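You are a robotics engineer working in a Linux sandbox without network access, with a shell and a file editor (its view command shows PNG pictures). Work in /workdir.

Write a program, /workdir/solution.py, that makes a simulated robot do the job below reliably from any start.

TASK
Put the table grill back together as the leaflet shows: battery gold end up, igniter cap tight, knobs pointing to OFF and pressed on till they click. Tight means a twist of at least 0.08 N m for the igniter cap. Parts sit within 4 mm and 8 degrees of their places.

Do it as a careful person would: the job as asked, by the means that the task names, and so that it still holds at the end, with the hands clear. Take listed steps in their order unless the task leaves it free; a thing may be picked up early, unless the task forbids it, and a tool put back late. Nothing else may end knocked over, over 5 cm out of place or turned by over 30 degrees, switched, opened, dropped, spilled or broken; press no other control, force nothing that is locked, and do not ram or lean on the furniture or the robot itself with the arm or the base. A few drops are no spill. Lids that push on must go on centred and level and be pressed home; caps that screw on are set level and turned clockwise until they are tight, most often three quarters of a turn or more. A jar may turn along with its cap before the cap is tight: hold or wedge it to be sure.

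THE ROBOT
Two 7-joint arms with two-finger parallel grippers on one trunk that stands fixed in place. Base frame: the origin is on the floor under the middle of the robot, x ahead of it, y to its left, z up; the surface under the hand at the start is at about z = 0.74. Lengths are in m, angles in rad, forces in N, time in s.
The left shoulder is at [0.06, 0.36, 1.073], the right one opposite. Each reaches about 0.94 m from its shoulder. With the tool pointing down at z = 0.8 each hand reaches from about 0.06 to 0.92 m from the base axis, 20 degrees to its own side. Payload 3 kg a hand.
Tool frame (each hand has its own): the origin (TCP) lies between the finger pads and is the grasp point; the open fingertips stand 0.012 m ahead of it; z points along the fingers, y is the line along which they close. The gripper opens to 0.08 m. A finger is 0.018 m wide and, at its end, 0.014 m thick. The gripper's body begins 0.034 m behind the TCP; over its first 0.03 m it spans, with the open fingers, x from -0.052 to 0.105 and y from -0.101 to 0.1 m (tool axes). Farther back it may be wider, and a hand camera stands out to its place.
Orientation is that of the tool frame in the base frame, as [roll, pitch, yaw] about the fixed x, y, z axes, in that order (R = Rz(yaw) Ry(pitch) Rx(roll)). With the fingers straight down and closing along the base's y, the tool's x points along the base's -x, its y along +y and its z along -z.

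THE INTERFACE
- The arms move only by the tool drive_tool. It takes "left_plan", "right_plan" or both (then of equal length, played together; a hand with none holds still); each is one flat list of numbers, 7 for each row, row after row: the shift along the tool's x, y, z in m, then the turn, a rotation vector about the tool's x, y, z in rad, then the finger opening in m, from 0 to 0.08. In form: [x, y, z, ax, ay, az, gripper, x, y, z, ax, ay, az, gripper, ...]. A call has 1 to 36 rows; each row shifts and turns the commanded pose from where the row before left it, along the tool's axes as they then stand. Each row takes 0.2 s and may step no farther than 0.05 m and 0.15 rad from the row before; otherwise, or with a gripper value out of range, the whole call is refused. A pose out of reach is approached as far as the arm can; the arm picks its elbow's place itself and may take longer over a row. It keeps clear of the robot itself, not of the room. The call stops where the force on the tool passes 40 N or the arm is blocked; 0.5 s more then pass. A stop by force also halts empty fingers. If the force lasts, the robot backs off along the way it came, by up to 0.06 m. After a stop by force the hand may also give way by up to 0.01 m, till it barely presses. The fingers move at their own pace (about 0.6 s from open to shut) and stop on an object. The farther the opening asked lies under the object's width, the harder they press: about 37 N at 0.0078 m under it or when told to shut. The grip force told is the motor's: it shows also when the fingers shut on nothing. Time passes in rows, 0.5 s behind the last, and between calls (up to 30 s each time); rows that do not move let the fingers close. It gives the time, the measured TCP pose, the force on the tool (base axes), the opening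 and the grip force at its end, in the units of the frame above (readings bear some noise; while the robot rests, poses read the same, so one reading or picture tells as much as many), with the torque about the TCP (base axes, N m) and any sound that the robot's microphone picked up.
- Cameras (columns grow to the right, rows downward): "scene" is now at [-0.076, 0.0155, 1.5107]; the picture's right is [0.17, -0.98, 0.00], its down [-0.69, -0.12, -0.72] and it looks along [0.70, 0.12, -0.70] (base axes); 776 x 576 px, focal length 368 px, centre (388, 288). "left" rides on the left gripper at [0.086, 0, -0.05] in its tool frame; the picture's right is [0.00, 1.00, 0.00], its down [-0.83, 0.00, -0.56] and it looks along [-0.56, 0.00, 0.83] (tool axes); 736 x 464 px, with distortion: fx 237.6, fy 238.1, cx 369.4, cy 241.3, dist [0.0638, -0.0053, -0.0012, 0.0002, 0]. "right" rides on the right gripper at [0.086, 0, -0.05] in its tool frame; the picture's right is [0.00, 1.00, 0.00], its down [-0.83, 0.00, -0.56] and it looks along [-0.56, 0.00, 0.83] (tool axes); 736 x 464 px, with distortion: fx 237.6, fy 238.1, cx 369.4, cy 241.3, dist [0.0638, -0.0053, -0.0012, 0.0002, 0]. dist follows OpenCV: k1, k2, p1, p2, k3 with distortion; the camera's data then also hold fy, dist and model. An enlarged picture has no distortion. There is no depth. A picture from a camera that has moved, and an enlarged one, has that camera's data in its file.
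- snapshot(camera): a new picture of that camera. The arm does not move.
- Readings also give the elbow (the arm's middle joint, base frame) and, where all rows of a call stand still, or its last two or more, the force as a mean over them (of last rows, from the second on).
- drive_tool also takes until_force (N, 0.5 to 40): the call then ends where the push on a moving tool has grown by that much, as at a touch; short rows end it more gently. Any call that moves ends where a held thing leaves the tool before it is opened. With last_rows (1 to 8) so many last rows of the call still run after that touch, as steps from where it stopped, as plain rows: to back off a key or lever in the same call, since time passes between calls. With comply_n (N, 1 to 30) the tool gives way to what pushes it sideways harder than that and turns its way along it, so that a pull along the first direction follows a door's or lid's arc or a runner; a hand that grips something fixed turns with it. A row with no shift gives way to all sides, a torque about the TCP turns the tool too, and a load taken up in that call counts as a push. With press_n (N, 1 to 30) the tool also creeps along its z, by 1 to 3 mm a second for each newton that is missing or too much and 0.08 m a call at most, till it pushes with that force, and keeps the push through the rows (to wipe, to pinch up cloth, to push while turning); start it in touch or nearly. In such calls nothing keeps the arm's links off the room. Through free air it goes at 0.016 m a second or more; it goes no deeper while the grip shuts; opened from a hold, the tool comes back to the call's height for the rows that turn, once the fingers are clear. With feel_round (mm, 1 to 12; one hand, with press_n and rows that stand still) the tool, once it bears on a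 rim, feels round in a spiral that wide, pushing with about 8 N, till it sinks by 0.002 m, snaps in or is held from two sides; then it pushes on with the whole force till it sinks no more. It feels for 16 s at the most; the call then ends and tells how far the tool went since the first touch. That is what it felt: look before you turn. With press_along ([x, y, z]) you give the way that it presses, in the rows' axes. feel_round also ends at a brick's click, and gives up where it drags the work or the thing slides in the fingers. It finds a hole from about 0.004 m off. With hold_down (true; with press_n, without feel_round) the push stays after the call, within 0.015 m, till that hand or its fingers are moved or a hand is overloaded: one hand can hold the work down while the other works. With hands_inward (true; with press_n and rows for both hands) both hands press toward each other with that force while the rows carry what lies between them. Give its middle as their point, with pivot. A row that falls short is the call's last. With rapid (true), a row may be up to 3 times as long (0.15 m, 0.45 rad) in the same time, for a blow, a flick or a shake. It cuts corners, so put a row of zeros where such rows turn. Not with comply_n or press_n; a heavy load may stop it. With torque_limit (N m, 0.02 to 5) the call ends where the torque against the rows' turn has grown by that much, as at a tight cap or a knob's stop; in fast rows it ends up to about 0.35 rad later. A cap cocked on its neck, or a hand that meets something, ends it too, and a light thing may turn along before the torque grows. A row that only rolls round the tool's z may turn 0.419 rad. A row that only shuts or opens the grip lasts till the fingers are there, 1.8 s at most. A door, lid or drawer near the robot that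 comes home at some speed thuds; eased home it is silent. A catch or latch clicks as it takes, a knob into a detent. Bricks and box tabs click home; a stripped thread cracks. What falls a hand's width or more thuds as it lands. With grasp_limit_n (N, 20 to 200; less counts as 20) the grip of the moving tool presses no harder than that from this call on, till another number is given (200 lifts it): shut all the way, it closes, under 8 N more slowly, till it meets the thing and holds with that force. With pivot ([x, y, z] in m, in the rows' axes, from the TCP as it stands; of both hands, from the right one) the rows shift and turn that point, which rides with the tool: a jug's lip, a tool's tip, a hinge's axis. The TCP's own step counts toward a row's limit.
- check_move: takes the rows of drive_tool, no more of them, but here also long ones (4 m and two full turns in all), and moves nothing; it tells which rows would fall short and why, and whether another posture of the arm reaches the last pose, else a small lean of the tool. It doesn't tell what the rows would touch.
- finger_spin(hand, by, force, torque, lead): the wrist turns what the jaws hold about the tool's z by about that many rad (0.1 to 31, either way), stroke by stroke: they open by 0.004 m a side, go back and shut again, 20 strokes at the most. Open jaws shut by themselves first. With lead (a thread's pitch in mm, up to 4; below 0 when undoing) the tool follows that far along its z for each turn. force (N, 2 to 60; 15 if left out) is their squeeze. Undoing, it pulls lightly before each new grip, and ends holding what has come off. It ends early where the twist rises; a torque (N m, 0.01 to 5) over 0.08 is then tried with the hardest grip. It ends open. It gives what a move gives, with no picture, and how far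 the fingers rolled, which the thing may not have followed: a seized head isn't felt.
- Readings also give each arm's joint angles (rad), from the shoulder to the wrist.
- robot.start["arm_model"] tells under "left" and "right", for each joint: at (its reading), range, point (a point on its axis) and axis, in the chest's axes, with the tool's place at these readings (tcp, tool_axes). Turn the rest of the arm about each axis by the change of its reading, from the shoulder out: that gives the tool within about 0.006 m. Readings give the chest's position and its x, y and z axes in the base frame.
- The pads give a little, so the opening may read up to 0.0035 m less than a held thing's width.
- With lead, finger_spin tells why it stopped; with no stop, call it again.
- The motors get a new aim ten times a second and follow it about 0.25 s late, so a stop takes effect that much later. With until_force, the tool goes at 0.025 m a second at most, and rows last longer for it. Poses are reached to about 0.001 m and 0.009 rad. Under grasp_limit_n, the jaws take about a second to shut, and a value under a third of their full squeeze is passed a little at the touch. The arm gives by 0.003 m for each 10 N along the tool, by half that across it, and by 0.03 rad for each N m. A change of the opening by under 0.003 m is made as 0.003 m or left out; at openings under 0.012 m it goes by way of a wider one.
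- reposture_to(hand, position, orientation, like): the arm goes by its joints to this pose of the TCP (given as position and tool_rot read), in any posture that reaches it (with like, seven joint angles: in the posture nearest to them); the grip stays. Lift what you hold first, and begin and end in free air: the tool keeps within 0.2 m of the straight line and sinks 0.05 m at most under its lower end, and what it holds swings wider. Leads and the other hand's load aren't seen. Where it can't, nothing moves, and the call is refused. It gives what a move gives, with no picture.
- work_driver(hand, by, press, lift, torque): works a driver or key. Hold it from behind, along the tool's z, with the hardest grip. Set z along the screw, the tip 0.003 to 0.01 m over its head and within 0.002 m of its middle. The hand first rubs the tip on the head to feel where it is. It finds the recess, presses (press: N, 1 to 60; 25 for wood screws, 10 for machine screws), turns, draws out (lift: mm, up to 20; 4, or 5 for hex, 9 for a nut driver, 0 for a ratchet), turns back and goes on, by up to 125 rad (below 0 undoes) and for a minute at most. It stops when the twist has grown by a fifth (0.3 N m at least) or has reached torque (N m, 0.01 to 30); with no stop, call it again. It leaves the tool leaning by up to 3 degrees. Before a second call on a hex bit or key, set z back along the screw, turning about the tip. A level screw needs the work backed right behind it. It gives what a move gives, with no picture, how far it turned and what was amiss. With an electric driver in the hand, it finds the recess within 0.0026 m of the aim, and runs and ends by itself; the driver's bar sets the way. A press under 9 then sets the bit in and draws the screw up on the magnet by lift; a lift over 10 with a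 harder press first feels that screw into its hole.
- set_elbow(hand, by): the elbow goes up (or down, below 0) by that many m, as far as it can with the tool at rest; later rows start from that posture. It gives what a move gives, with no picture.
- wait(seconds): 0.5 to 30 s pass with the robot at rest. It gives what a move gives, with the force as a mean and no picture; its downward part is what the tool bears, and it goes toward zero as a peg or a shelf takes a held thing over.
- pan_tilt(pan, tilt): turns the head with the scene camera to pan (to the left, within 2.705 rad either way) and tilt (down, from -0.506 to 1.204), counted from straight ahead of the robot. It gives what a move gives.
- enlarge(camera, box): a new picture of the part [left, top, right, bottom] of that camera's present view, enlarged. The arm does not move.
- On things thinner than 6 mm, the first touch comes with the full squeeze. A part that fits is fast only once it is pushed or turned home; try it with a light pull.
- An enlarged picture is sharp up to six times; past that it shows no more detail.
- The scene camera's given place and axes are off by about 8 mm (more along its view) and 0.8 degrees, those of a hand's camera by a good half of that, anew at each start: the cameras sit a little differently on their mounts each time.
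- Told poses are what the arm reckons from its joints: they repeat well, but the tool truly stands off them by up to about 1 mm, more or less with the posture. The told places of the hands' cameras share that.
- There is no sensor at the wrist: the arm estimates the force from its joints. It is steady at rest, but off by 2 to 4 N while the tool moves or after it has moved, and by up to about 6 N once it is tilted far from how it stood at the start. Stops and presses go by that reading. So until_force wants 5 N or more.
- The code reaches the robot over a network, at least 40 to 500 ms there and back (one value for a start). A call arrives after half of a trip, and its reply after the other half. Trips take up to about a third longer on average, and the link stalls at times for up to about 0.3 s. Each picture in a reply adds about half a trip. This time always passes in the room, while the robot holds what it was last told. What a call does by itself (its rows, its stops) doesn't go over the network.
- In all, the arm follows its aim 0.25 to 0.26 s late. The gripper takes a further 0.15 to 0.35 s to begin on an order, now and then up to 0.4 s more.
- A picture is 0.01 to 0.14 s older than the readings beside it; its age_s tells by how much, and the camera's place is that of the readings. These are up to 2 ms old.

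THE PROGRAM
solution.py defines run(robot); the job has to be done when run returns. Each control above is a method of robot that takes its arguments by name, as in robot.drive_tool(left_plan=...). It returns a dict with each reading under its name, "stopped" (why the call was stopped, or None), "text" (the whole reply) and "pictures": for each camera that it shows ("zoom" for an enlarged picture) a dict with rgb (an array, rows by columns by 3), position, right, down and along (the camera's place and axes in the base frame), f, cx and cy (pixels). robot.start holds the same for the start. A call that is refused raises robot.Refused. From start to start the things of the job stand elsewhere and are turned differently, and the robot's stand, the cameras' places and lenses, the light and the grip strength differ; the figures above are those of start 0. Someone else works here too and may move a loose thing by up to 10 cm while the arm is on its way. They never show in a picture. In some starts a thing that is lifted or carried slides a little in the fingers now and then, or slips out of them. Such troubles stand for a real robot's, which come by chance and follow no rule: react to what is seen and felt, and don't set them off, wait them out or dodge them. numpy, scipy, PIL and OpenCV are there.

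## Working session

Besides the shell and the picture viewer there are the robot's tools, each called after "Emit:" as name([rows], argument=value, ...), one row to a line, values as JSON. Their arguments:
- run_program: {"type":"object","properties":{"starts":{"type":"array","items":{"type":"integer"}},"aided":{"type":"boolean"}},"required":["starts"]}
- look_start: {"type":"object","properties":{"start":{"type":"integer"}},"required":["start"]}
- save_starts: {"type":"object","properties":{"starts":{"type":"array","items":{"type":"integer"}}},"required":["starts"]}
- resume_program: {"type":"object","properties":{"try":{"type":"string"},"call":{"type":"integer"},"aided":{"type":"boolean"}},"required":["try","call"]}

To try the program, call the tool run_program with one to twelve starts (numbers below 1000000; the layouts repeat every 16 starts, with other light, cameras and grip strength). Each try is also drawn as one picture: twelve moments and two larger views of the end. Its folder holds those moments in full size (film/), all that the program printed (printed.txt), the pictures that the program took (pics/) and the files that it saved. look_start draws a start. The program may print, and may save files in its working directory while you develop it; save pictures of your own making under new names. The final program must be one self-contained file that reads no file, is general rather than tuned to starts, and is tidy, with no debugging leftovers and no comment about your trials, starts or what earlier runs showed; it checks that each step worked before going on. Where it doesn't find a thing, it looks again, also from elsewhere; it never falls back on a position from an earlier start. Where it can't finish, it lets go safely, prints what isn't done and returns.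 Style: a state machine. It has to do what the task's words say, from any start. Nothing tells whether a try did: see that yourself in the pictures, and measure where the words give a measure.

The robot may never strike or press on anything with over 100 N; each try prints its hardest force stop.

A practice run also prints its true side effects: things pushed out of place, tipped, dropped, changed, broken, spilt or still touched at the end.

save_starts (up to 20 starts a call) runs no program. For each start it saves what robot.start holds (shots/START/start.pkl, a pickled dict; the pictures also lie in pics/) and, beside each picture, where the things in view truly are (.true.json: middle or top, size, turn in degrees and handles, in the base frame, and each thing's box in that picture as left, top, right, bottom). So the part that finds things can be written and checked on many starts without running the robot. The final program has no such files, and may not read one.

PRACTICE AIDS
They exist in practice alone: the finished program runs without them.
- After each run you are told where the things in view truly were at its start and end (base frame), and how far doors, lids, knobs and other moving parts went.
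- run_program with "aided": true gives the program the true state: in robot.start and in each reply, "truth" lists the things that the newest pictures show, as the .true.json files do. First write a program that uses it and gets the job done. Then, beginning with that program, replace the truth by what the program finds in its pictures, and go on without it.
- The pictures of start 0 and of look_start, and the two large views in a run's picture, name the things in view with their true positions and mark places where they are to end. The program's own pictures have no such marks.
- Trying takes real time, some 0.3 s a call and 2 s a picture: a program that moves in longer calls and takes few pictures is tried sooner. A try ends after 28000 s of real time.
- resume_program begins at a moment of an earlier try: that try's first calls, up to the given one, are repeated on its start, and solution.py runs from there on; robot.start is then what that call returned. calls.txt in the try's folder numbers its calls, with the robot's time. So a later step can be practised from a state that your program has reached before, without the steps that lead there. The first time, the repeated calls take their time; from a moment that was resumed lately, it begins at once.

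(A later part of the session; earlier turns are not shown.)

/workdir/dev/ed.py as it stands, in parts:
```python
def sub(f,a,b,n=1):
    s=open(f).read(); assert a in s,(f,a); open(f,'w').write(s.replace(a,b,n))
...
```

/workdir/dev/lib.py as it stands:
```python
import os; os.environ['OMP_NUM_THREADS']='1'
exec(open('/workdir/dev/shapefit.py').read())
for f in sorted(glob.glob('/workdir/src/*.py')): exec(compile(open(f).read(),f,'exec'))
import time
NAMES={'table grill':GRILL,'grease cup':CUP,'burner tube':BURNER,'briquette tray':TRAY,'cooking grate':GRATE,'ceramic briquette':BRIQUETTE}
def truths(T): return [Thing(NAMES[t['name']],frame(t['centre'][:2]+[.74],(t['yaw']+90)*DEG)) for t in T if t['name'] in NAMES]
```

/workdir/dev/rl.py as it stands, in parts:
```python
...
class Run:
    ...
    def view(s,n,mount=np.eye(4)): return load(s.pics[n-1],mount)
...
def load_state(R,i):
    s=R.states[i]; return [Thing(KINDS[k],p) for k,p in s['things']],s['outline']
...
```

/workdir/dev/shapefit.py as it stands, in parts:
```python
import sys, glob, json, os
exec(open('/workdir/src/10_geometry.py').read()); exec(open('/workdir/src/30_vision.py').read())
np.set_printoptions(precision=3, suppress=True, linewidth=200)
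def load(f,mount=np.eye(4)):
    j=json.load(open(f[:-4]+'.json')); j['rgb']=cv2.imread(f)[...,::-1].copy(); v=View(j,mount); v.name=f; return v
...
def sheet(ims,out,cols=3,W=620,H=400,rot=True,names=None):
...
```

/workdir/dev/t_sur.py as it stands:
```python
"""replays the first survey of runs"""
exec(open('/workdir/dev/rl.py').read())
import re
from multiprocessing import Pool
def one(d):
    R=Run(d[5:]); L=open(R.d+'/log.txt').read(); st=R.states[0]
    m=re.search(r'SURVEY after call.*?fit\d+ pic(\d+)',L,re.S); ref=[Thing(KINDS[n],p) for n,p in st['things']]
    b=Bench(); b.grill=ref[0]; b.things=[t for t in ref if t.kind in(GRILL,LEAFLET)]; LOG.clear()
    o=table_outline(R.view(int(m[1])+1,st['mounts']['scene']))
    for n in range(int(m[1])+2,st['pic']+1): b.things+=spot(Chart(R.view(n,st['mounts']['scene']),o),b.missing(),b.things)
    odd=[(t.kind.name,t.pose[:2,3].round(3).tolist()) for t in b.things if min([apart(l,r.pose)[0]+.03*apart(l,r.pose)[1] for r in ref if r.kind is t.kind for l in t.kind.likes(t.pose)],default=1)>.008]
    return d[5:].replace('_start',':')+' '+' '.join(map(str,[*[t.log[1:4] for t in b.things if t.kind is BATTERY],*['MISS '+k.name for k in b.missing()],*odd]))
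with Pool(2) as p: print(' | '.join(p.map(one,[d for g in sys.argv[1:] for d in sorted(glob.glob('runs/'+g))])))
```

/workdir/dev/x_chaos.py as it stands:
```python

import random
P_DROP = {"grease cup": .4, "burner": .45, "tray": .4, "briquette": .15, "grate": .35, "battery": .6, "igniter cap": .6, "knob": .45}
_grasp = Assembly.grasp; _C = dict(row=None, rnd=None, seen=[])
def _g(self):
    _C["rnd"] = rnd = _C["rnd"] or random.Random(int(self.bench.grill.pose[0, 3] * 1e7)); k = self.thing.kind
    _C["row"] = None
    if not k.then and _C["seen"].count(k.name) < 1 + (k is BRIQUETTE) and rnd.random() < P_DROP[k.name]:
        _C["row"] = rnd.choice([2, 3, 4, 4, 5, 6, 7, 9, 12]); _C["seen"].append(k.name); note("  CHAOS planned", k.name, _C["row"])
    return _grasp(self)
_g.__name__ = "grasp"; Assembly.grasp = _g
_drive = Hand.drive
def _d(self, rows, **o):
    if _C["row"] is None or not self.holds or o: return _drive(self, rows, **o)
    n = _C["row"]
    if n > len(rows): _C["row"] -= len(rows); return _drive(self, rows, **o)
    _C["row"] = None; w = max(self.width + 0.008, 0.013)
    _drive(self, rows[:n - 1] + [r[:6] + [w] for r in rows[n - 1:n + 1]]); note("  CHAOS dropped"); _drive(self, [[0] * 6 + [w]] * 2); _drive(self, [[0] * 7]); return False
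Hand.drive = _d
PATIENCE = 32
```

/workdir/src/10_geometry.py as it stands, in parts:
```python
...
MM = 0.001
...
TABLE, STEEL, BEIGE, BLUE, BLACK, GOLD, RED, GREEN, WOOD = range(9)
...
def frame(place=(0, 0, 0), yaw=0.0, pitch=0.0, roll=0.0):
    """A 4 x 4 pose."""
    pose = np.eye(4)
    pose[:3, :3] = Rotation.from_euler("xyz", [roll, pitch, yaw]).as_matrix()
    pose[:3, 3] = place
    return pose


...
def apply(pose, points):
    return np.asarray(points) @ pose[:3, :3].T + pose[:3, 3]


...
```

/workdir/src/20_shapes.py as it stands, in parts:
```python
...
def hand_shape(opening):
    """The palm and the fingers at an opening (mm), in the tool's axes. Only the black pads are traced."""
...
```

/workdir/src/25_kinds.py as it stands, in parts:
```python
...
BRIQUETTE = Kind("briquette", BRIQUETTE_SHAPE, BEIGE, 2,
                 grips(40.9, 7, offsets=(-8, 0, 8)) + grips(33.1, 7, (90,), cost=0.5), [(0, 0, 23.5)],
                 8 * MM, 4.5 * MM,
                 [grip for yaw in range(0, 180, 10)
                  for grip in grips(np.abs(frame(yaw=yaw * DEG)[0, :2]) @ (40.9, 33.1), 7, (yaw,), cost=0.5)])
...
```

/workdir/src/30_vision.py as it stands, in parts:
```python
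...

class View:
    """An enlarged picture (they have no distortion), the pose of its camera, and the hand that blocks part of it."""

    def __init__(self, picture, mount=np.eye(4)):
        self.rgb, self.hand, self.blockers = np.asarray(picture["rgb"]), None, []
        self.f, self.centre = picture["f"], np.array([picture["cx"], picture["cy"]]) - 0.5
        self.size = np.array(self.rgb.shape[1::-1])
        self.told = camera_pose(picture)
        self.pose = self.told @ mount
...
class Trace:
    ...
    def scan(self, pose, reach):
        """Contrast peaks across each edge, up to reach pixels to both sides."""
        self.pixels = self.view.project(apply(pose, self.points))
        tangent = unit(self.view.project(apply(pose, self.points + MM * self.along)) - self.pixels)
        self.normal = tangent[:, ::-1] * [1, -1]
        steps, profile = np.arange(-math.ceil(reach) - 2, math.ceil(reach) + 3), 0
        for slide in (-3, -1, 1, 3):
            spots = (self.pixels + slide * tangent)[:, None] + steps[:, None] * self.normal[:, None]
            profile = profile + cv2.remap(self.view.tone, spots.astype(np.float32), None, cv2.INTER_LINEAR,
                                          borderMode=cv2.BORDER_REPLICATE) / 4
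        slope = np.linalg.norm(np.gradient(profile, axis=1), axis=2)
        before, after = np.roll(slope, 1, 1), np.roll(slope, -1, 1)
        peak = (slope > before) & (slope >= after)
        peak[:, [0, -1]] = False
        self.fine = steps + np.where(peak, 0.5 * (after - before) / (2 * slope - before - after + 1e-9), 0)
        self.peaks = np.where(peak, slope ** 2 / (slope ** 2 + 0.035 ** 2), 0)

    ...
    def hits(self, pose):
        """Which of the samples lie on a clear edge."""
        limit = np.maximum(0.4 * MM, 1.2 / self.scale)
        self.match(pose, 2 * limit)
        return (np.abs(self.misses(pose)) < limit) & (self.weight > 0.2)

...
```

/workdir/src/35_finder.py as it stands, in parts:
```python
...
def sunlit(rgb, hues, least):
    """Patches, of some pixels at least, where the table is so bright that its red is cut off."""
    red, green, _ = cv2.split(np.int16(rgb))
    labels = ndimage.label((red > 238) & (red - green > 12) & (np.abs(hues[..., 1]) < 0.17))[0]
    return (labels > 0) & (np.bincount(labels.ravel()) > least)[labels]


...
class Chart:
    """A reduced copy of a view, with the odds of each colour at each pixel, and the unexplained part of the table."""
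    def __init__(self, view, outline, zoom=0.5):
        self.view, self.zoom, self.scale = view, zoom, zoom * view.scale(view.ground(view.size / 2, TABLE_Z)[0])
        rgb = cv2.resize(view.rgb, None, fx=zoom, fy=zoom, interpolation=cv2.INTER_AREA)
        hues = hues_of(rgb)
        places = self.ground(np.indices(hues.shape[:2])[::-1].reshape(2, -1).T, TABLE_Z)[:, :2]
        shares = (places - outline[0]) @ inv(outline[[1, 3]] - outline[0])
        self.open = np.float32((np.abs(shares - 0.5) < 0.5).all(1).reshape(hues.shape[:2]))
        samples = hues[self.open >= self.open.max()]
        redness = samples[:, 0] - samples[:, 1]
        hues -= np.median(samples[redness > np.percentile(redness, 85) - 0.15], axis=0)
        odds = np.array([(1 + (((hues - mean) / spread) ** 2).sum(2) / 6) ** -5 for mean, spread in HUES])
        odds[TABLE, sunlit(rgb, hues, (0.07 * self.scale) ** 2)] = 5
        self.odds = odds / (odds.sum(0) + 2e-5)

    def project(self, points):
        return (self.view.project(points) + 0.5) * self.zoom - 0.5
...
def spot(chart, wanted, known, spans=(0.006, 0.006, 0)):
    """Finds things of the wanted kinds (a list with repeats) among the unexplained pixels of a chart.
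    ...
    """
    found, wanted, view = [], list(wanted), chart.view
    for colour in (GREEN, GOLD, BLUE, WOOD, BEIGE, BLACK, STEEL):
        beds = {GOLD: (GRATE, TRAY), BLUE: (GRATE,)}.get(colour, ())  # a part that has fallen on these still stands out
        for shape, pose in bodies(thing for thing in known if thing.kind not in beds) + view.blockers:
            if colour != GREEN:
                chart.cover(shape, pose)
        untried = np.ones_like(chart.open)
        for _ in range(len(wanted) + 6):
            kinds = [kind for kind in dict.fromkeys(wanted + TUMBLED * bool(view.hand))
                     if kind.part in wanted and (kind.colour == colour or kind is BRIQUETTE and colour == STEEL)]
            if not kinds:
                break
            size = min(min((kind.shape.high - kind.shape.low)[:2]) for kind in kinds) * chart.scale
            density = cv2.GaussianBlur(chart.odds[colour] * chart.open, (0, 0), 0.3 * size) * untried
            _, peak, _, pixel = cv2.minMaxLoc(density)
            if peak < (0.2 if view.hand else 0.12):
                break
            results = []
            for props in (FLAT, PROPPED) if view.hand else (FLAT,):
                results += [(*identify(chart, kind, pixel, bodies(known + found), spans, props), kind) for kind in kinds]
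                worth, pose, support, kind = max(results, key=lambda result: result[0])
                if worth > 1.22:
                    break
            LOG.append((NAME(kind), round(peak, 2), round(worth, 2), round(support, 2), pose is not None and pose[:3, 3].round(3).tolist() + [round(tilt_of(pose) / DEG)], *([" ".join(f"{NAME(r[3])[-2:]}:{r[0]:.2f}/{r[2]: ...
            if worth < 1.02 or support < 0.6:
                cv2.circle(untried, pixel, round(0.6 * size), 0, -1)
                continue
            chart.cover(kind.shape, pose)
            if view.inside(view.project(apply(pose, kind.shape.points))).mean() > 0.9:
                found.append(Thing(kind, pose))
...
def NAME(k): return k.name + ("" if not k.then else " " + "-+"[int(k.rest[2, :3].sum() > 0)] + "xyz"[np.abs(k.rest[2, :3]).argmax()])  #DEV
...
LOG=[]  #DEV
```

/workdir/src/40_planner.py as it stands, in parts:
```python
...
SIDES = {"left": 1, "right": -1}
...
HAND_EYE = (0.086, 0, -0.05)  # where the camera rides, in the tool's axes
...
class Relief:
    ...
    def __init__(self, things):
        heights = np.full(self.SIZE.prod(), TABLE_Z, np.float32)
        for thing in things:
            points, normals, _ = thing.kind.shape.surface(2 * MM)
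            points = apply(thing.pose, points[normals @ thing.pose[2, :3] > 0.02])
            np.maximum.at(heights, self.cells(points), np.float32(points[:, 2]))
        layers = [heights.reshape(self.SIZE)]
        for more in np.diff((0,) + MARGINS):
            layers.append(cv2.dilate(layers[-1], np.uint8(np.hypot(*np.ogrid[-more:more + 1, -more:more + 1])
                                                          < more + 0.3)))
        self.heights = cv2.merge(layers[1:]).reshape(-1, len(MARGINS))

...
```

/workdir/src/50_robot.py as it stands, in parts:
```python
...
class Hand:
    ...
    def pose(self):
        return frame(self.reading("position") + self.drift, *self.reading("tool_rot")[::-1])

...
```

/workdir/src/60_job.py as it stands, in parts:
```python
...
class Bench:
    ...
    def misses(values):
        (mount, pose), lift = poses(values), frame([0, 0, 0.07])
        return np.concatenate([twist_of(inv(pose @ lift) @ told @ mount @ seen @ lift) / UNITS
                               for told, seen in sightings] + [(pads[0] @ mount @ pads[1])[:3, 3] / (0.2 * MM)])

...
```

```bash
cd /workdir; grep -h "missing" runs/024*/log.txt | grep -v "missing \[\] \[\] cpu 0" | sed 's/np.float32//g' | cut -c1-260; cat > /tmp/b.py <<'E'
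exec(open('/workdir/dev/rl.py').read())
R=Run('024_start5035'); st=R.states[0]; T,o=load_state(R,0); ims=[]
PAL=np.array([[40,60,120],[200,200,200],[150,220,250],[200,80,0],[0,0,0],[0,200,255],[0,0,255],[0,200,0],[0,120,160]])
for n in (14,16):
    c=Chart(R.view(n,st['mounts']['scene']),o); ims+=[c.view.rgb[...,::-1],np.uint8(np.tensordot(c.odds,PAL,(0,0)))]
sheet(ims,'/workdir/pics/t.png',2,640,475,rot=False,names=list('abcd'))
print([(NAME(t.kind),t.pose[:2,3].round(3).tolist()) for t in T if t.pose[0,3]>.8])
E
python3 /tmp/b.py
```

```text
  missing [] [('briquette', 0.82, 1.29, 0.8, [0.682, -0.087, 0.74, 0]), ('briquette', 0.69, 1.2, 0.74, [0.749, -0.082, 0.74, 0]), ('briquette', 0.39, 1.17, 0.92, [0.625, -0.071, 0.74, 0]), ('grate', 0.33, 1.4, 0.92, [0.673, 0.305, 0.74, 0])] cpu 13
  missing [] [('briquette', 0.91, 1.43, 0.87, [0.599, -0.117, 0.74, 0]), ('briquette', 0.86, 1.24, 0.69, [0.699, -0.134, 0.74, 0]), ('tray', 0.47, 1.29, 0.94, [0.924, 0.37, 0.74, 0]), ('grate', 0.34, 1.35, 0.89, [0.709, 0.293, 0.74, 0]), ('tray', 0.96, 1.4, 0.
  missing [] [('briquette', 0.77, 1.28, 0.78, [0.677, -0.134, 0.74, 0]), ('briquette', 0.76, 1.42, 0.91, [0.742, -0.143, 0.74, 0]), ('briquette', 0.7, 1.11, 0.67, [0.607, -0.118, 0.74, 0]), ('tray', 0.86, 1.43, 0.9, [0.926, 0.349, 0.74, 0]), ('grate', 0.28, 1.
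  missing [] [('tray', 0.77, 1.32, 0.86, [0.803, 0.475, 0.74, 0])] cpu 11
  missing ['briquette', 'briquette'] [('briquette', 0.16, 0.92, 0.64, [0.843, -0.137, 0.74, 0]), ('briquette', 0.15, 0.9, 0.64, [0.834, -0.2, 0.74, 0]), ('briquette', 0.12, 0.92, 0.64, [0.843, -0.137, 0.74, 0]), ('briquette', 0.64, 0.92, 0.64, [0.843, -0.137, 
  missing ['briquette', 'briquette'] [('briquette +x', 0.44, 0.97, 0.93, [0.836, -0.513, 0.744, 30], '+x:0.97/0.93 te:0.64/0.94 -z:0.62/0.45')] cpu 30
  missing ['briquette', 'briquette'] [('briquette -z', 0.65, 0.89, 0.85, [0.876, -0.108, 0.746, 30], '-z:0.89/0.85 +y:0.81/0.78 te:0.00/0.00'), ('briquette -z', 0.6, 1.01, 0.79, [0.876, -0.166, 0.74, 0], '-z:1.01/0.79 te:0.95/0.88 +y:0.74/0.70'), ('briquette +
  missing ['briquette', 'briquette'] [] cpu 74
  missing ['briquette', 'briquette'] [] cpu 1
  missing ['briquette', 'briquette'] [] cpu 0
  missing ['briquette', 'briquette'] [] cpu 68
  missing ['briquette', 'briquette'] [('briquette', 0.37, 0.81, 0.71, [0.85, 0.588, 0.746, 27], 'te:0.81/0.71 -z:0.78/0.52 -z:0.77/0.66')] cpu 123
  missing ['briquette', 'briquette'] [] cpu 148
  missing ['briquette', 'briquette'] [('briquette', 0.95, (1.06), 0.67, [0.835, -0.2, 0.74, 0], 'te:1.06/0.67 te:0.44/0.47')] cpu 238
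  missing [] [('briquette', 0.35, (1.11), 0.62, [0.835, -0.2, 0.74, 0], 'te:1.11/0.62 te:1.00/0.66 -z:0.97/0.79'), ('briquette', 0.79, (1.1), 0.65, [0.844, -0.137, 0.74, 0], 'te:1.10/0.65 te:0.95/0.64')] cpu 30
  missing [] [('tray', 0.76, 1.3, 0.79, [0.813, 0.496, 0.74, 0])] cpu 12
  missing [] [('briquette', 0.86, 1.36, 0.82, [0.6, -0.117, 0.74, 0]), ('briquette', 0.85, 1.23, 0.68, [0.7, -0.134, 0.74, 0]), ('grate', 0.31, 1.33, 0.88, [0.707, 0.293, 0.74, 0]), ('tray', 0.92, 1.24, 0.75, [0.814, 0.534, 0.74, 0])] cpu 13
[('leaflet', [0.945, -0.087]), ('tray', [0.865, 0.412]), ('tray', [0.909, 0.513]), ('grate', [0.892, 0.296]), ('briquette', [0.835, -0.201]), ('briquette', [0.844, -0.137])]
```

View /workdir/pics/t.png

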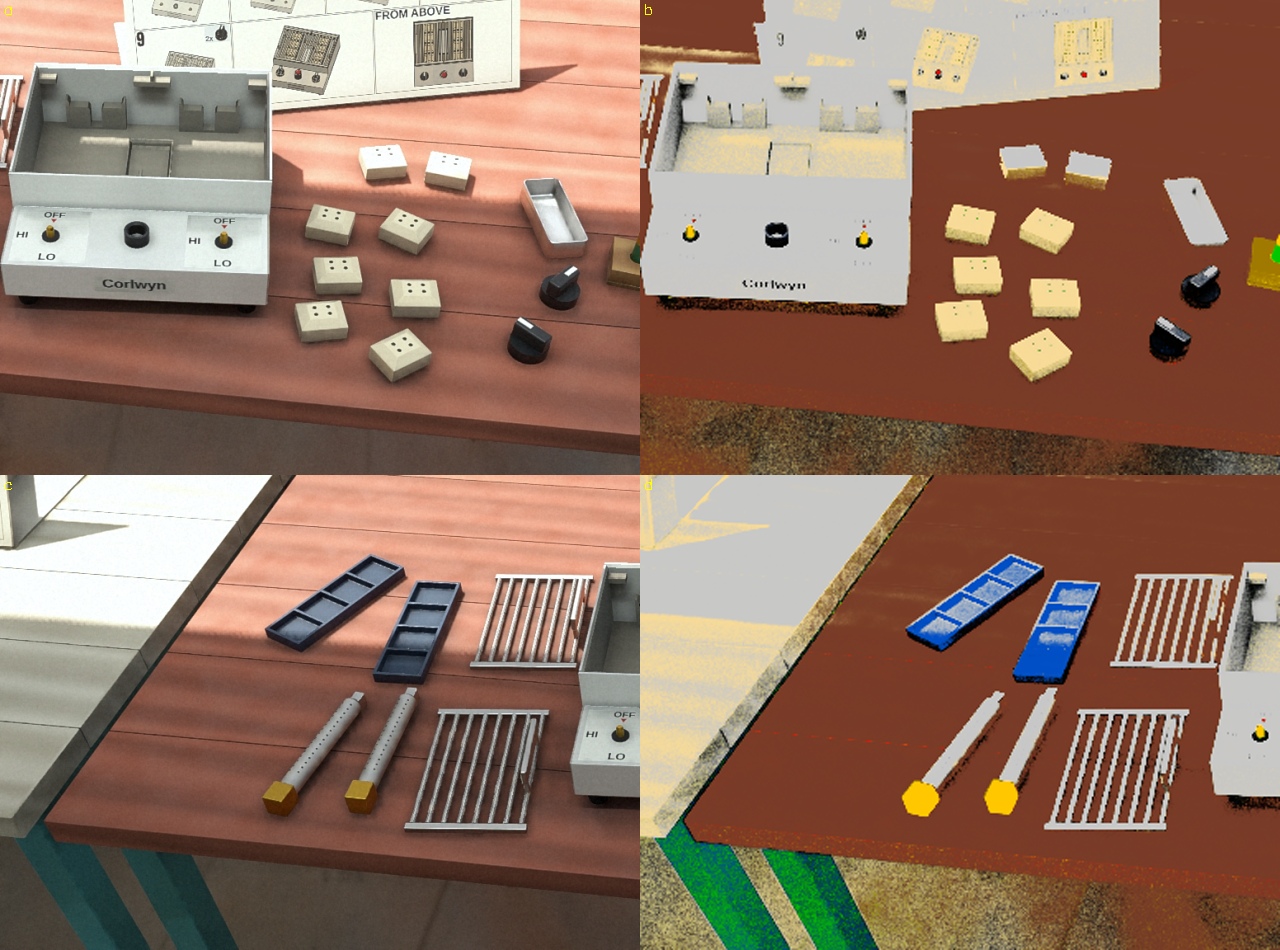

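```bash
cd /workdir; cat > /tmp/e.py <<'E'
exec(open('/workdir/dev/ed.py').read())
J='src/60_job.py'; P='src/40_planner.py'; K='src/25_kinds.py'; F='src/35_finder.py'; R='src/50_robot.py'; V='src/30_vision.py'
sub(F,'''        self.odds = odds / (odds.sum(0) + 2e-5)
''','''        self.odds = odds / (odds.sum(0) + 2e-5)
        self.odds[BEIGE, rgb[..., 1] > GLARE] = 1 - self.odds[TABLE, rgb[..., 1] > GLARE]
''')
sub(F,'(red > 238)','(red > GLARE)')
sub(F,' and (kind.colour == colour or kind is BRIQUETTE and colour == STEEL)]',' and kind.colour == colour]')
sub(F,'''                if worth > 1.22:''','''                if not 0.5 < worth < 1.22:''')
sub(V,'''class View:''','''GLARE = 238  # brighter pixels have lost their colour and their detail


class View:''')
sub(V,'''        slope = np.linalg.norm(np.gradient''','''        self.glare = profile[..., 1].min(1) > math.log(GLARE + 25)
        slope = np.linalg.norm(np.gradient''')
sub(V,'''        """Which of the samples lie on a clear edge."""''','''        """Which of the samples lie on a clear edge. Those in glare count half."""''')
sub(V,'''        return (np.abs(self.misses(pose)) < limit) & (self.weight > 0.2)''','''        return np.maximum((np.abs(self.misses(pose)) < limit) & (self.weight > 0.2), self.glare / 2)''')
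E
python3 /tmp/e.py; cat > /tmp/b.py <<'E'
exec(open('/workdir/dev/rl.py').read())
import cProfile,pstats,re
R=Run('024_start5035'); st=R.states[0]; T,o=load_state(R,0); K=[t for t in T if not(t.kind is BRIQUETTE and t.pose[0,3]>.8)]
LOG.clear(); f=spot(Chart(R.view(14,st['mounts']['scene']),o),[BRIQUETTE]*2,K); print([t.log for t in f],LOG)
calls=pickle.load(open(R.d+'/dev.pkl','rb'))['calls']; ims=[]
for n in range(18,28):
    h=json.load(open(R.pics[n-1][:-4]+'.json')); pos=np.array(h['position'])
    d,h,c=min(((np.linalg.norm(apply(frame(c[2][h+'_position'],*c[2][h+'_tool_rot'][::-1]),HAND_EYE)-pos),h,c[2]) for c in calls for h in SIDES),key=lambda x:x[0])
    v=R.view(n,st['mounts'][h]); v.hand=h; v.blockers=[(hand_shape(round(c[h+'_gripper_width']/MM)),frame(c[h+'_position'],*c[h+'_tool_rot'][::-1]))]
    LOG.clear(); t0=time.time(); ch=Chart(v,o); f=spot(ch,[BRIQUETTE]*2,K,(.008,.008,.002)); print(n,f'{time.time()-t0:.0f}s',len(f),[(l[1],l[5][:12]) for l in LOG])
    im=v.rgb[...,::-1].copy(); m=cv2.resize(ch.open*ch.odds[BEIGE],im.shape[1::-1]); im[m>.3]=(0,255,0); ims.append(im[::-1,::-1])
sheet(ims[:9],'/workdir/pics/t.png',3,440,277,rot=False,names=[str(k) for k in range(18,28)])
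E
python3 /tmp/b.py
```

```text
Still running in the background as job /tmp/bash_jobs.1000/985a618d113c (pid 8834).
```

View /workdir/pics/t.png

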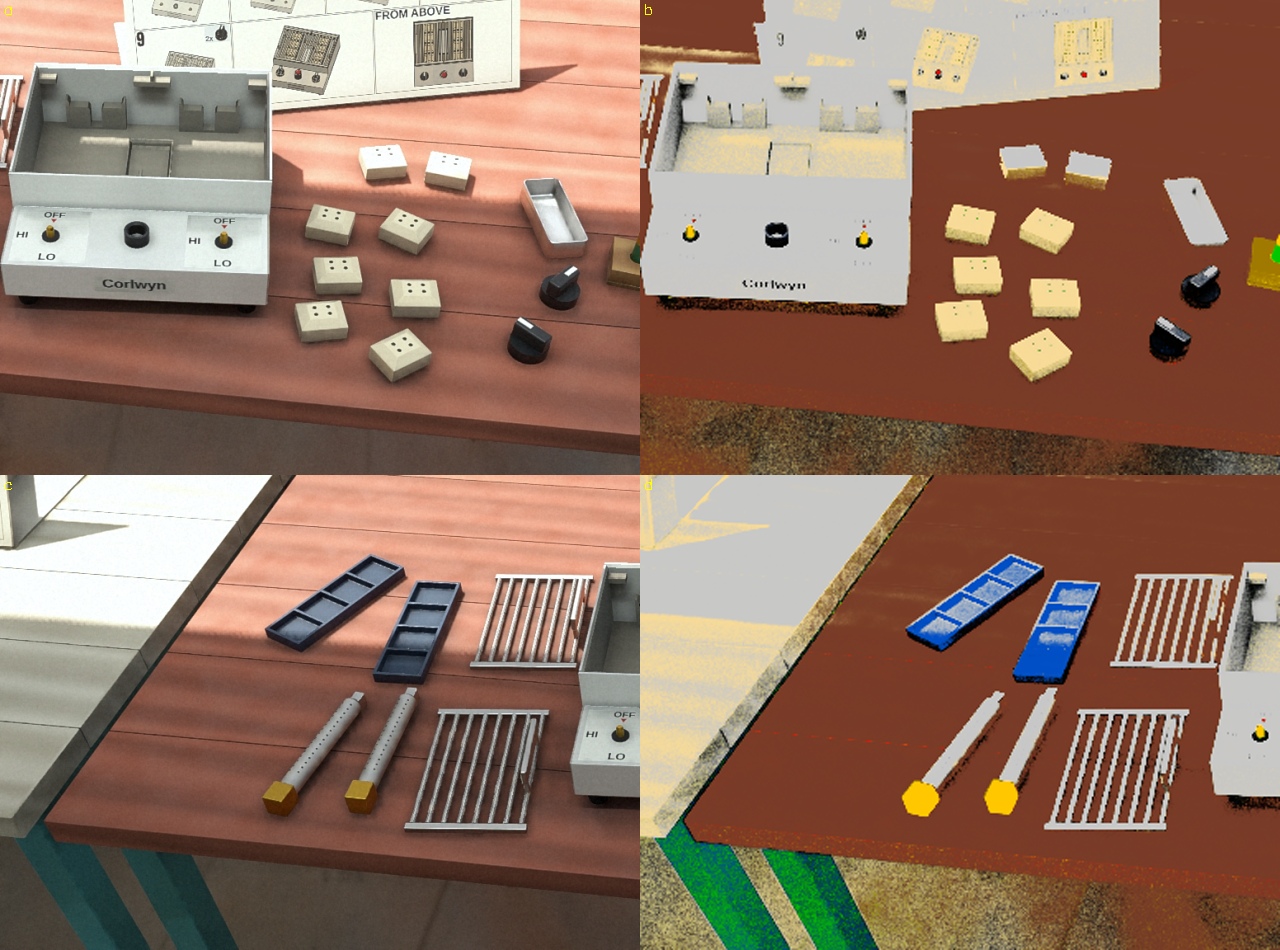

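```bash
cat /tmp/bash_jobs.1000/985a618d113c/stdout | cut -c1-330
```

```text
[('briquette', 0.68, 1.16, 0.72, [0.843, -0.137, 0.74, 0]), ('briquette', 0.67, 1.14, 0.71, [0.834, -0.2, 0.74, 0])] []
18 74s 1 [(0.85, 'te:1.09/0.66'), (0.8, 'te:1.10/0.69'), (0.57, 'te:1.06/1.00'), (0.44, 'te:1.12/0.95'), (0.38, '-z:0.68/0.61'), (0.32, 'te:0.00/0.00')]
19 82s 0 [(0.48, '+x:0.67/0.59'), (0.31, '+y:0.67/0.60'), (0.28, '+x:0.68/0.60'), (0.23, '+x:0.68/0.62'), (0.23, '+x:0.68/0.60')]
20 0s 0 []
21 0s 0 []
22 19s 0 [(0.41, '+x:0.60/0.60'), (0.38, '-z:0.50/0.33'), (0.37, '-z:0.45/0.30'), (0.29, '-z:0.49/0.32'), (0.22, '-z:0.43/0.29')]
23 127s 0 [(0.72, 'te:0.80/0.69'), (0.69, '+y:0.73/0.61'), (0.62, 'te:0.67/0.56'), (0.54, '+y:0.62/0.49'), (0.51, '-z:0.80/0.54'), (0.46, '+x:0.61/0.35'), (0.37, 'te:0.81/0.71'), (0.32, '+y:0.73/0.61')]
24 81s 0 [(0.83, '-z:0.53/0.36'), (0.81, '-z:0.48/0.22'), (0.79, '+x:0.48/0.33'), (0.76, '+x:0.38/0.17'), (0.76, '-z:0.41/0.12'), (0.75, '-z:0.51/0.24'), (0.75, '-z:0.59/0.52'), (0.75, '-z:0.45/0.27')]
25 202s 0 [(0.98, 'te:1.40/0.79'), (0.89, '-z:0.68/0.48'), (0.88, '-z:0.70/0.51'), (0.88, '-z:0.72/0.53'), (0.87, '-z:0.71/0.52'), (0.85, '-z:0.60/0.32'), (0.84, '-z:0.70/0.51'), (0.81, '-z:0.71/0.52')]
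26 6s 2 [(0.93, 'te:1.48/0.78'), (0.92, 'te:1.44/0.74')]
27 8s 2 [(0.83, 'te:1.23/0.72'), (0.82, 'te:1.26/0.68'), (0.47, 'te:0.00/0.00'), (0.37, 'te:0.00/0.00'), (0.36, 'te:0.00/0.00'), (0.36, 'te:0.00/0.00'), (0.3, 'te:1.35/0.88')]
```

View /workdir/pics/t.png

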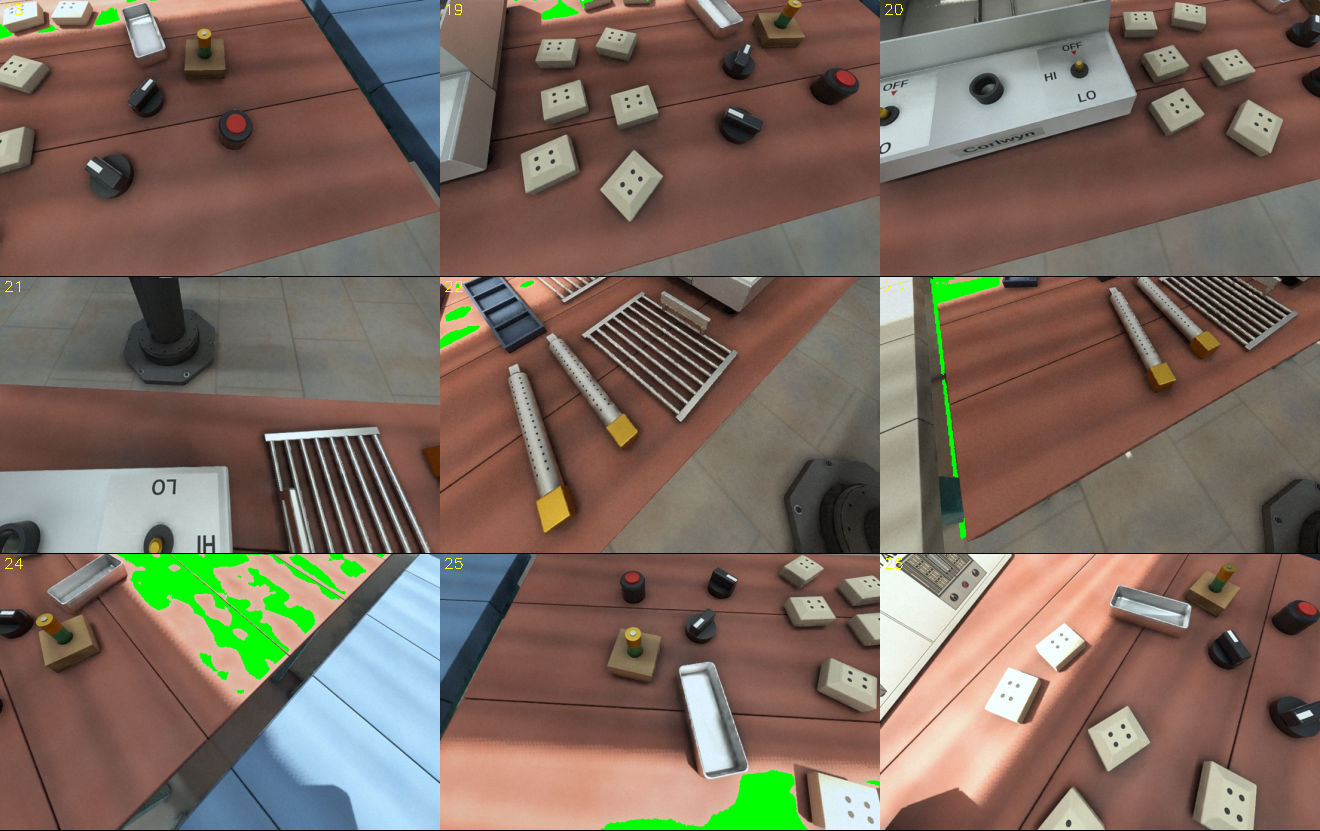

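```bash
cd /workdir; cat > /tmp/e.py <<'E'
exec(open('/workdir/dev/ed.py').read())
F='src/35_finder.py'
sub(F,'(red > GLARE) & (red - green > 12)','(red > 0.9 * GLARE) & (red - green > 18)')
sub(F,'if not 0.5 < worth','if not 0.6 < worth')
sub(F,'range(len(wanted) + 6)','range(len(wanted) + (3 if view.hand else 6))')
E
python3 /tmp/e.py; python3 dev/t_sur.py '020*' '024_start50[0124]*' '024_start5030' '018_start4[013]' | sed 's/([^)]*) |/|/g';  python3 dev/build.py -x dev/x_chaos.py; cp -r src /tmp/src_025
```

```text
020:42 | 020:44 | 020:46 | 020:48 | 020:50 | 024:5003 | 024:5010 | 024:5028 | 024:5040 | 024:5042 | 024:5030 | 018:40 | 018:41 | 018:43 (0.86, 1.19, 0.78)
2174 lines
```

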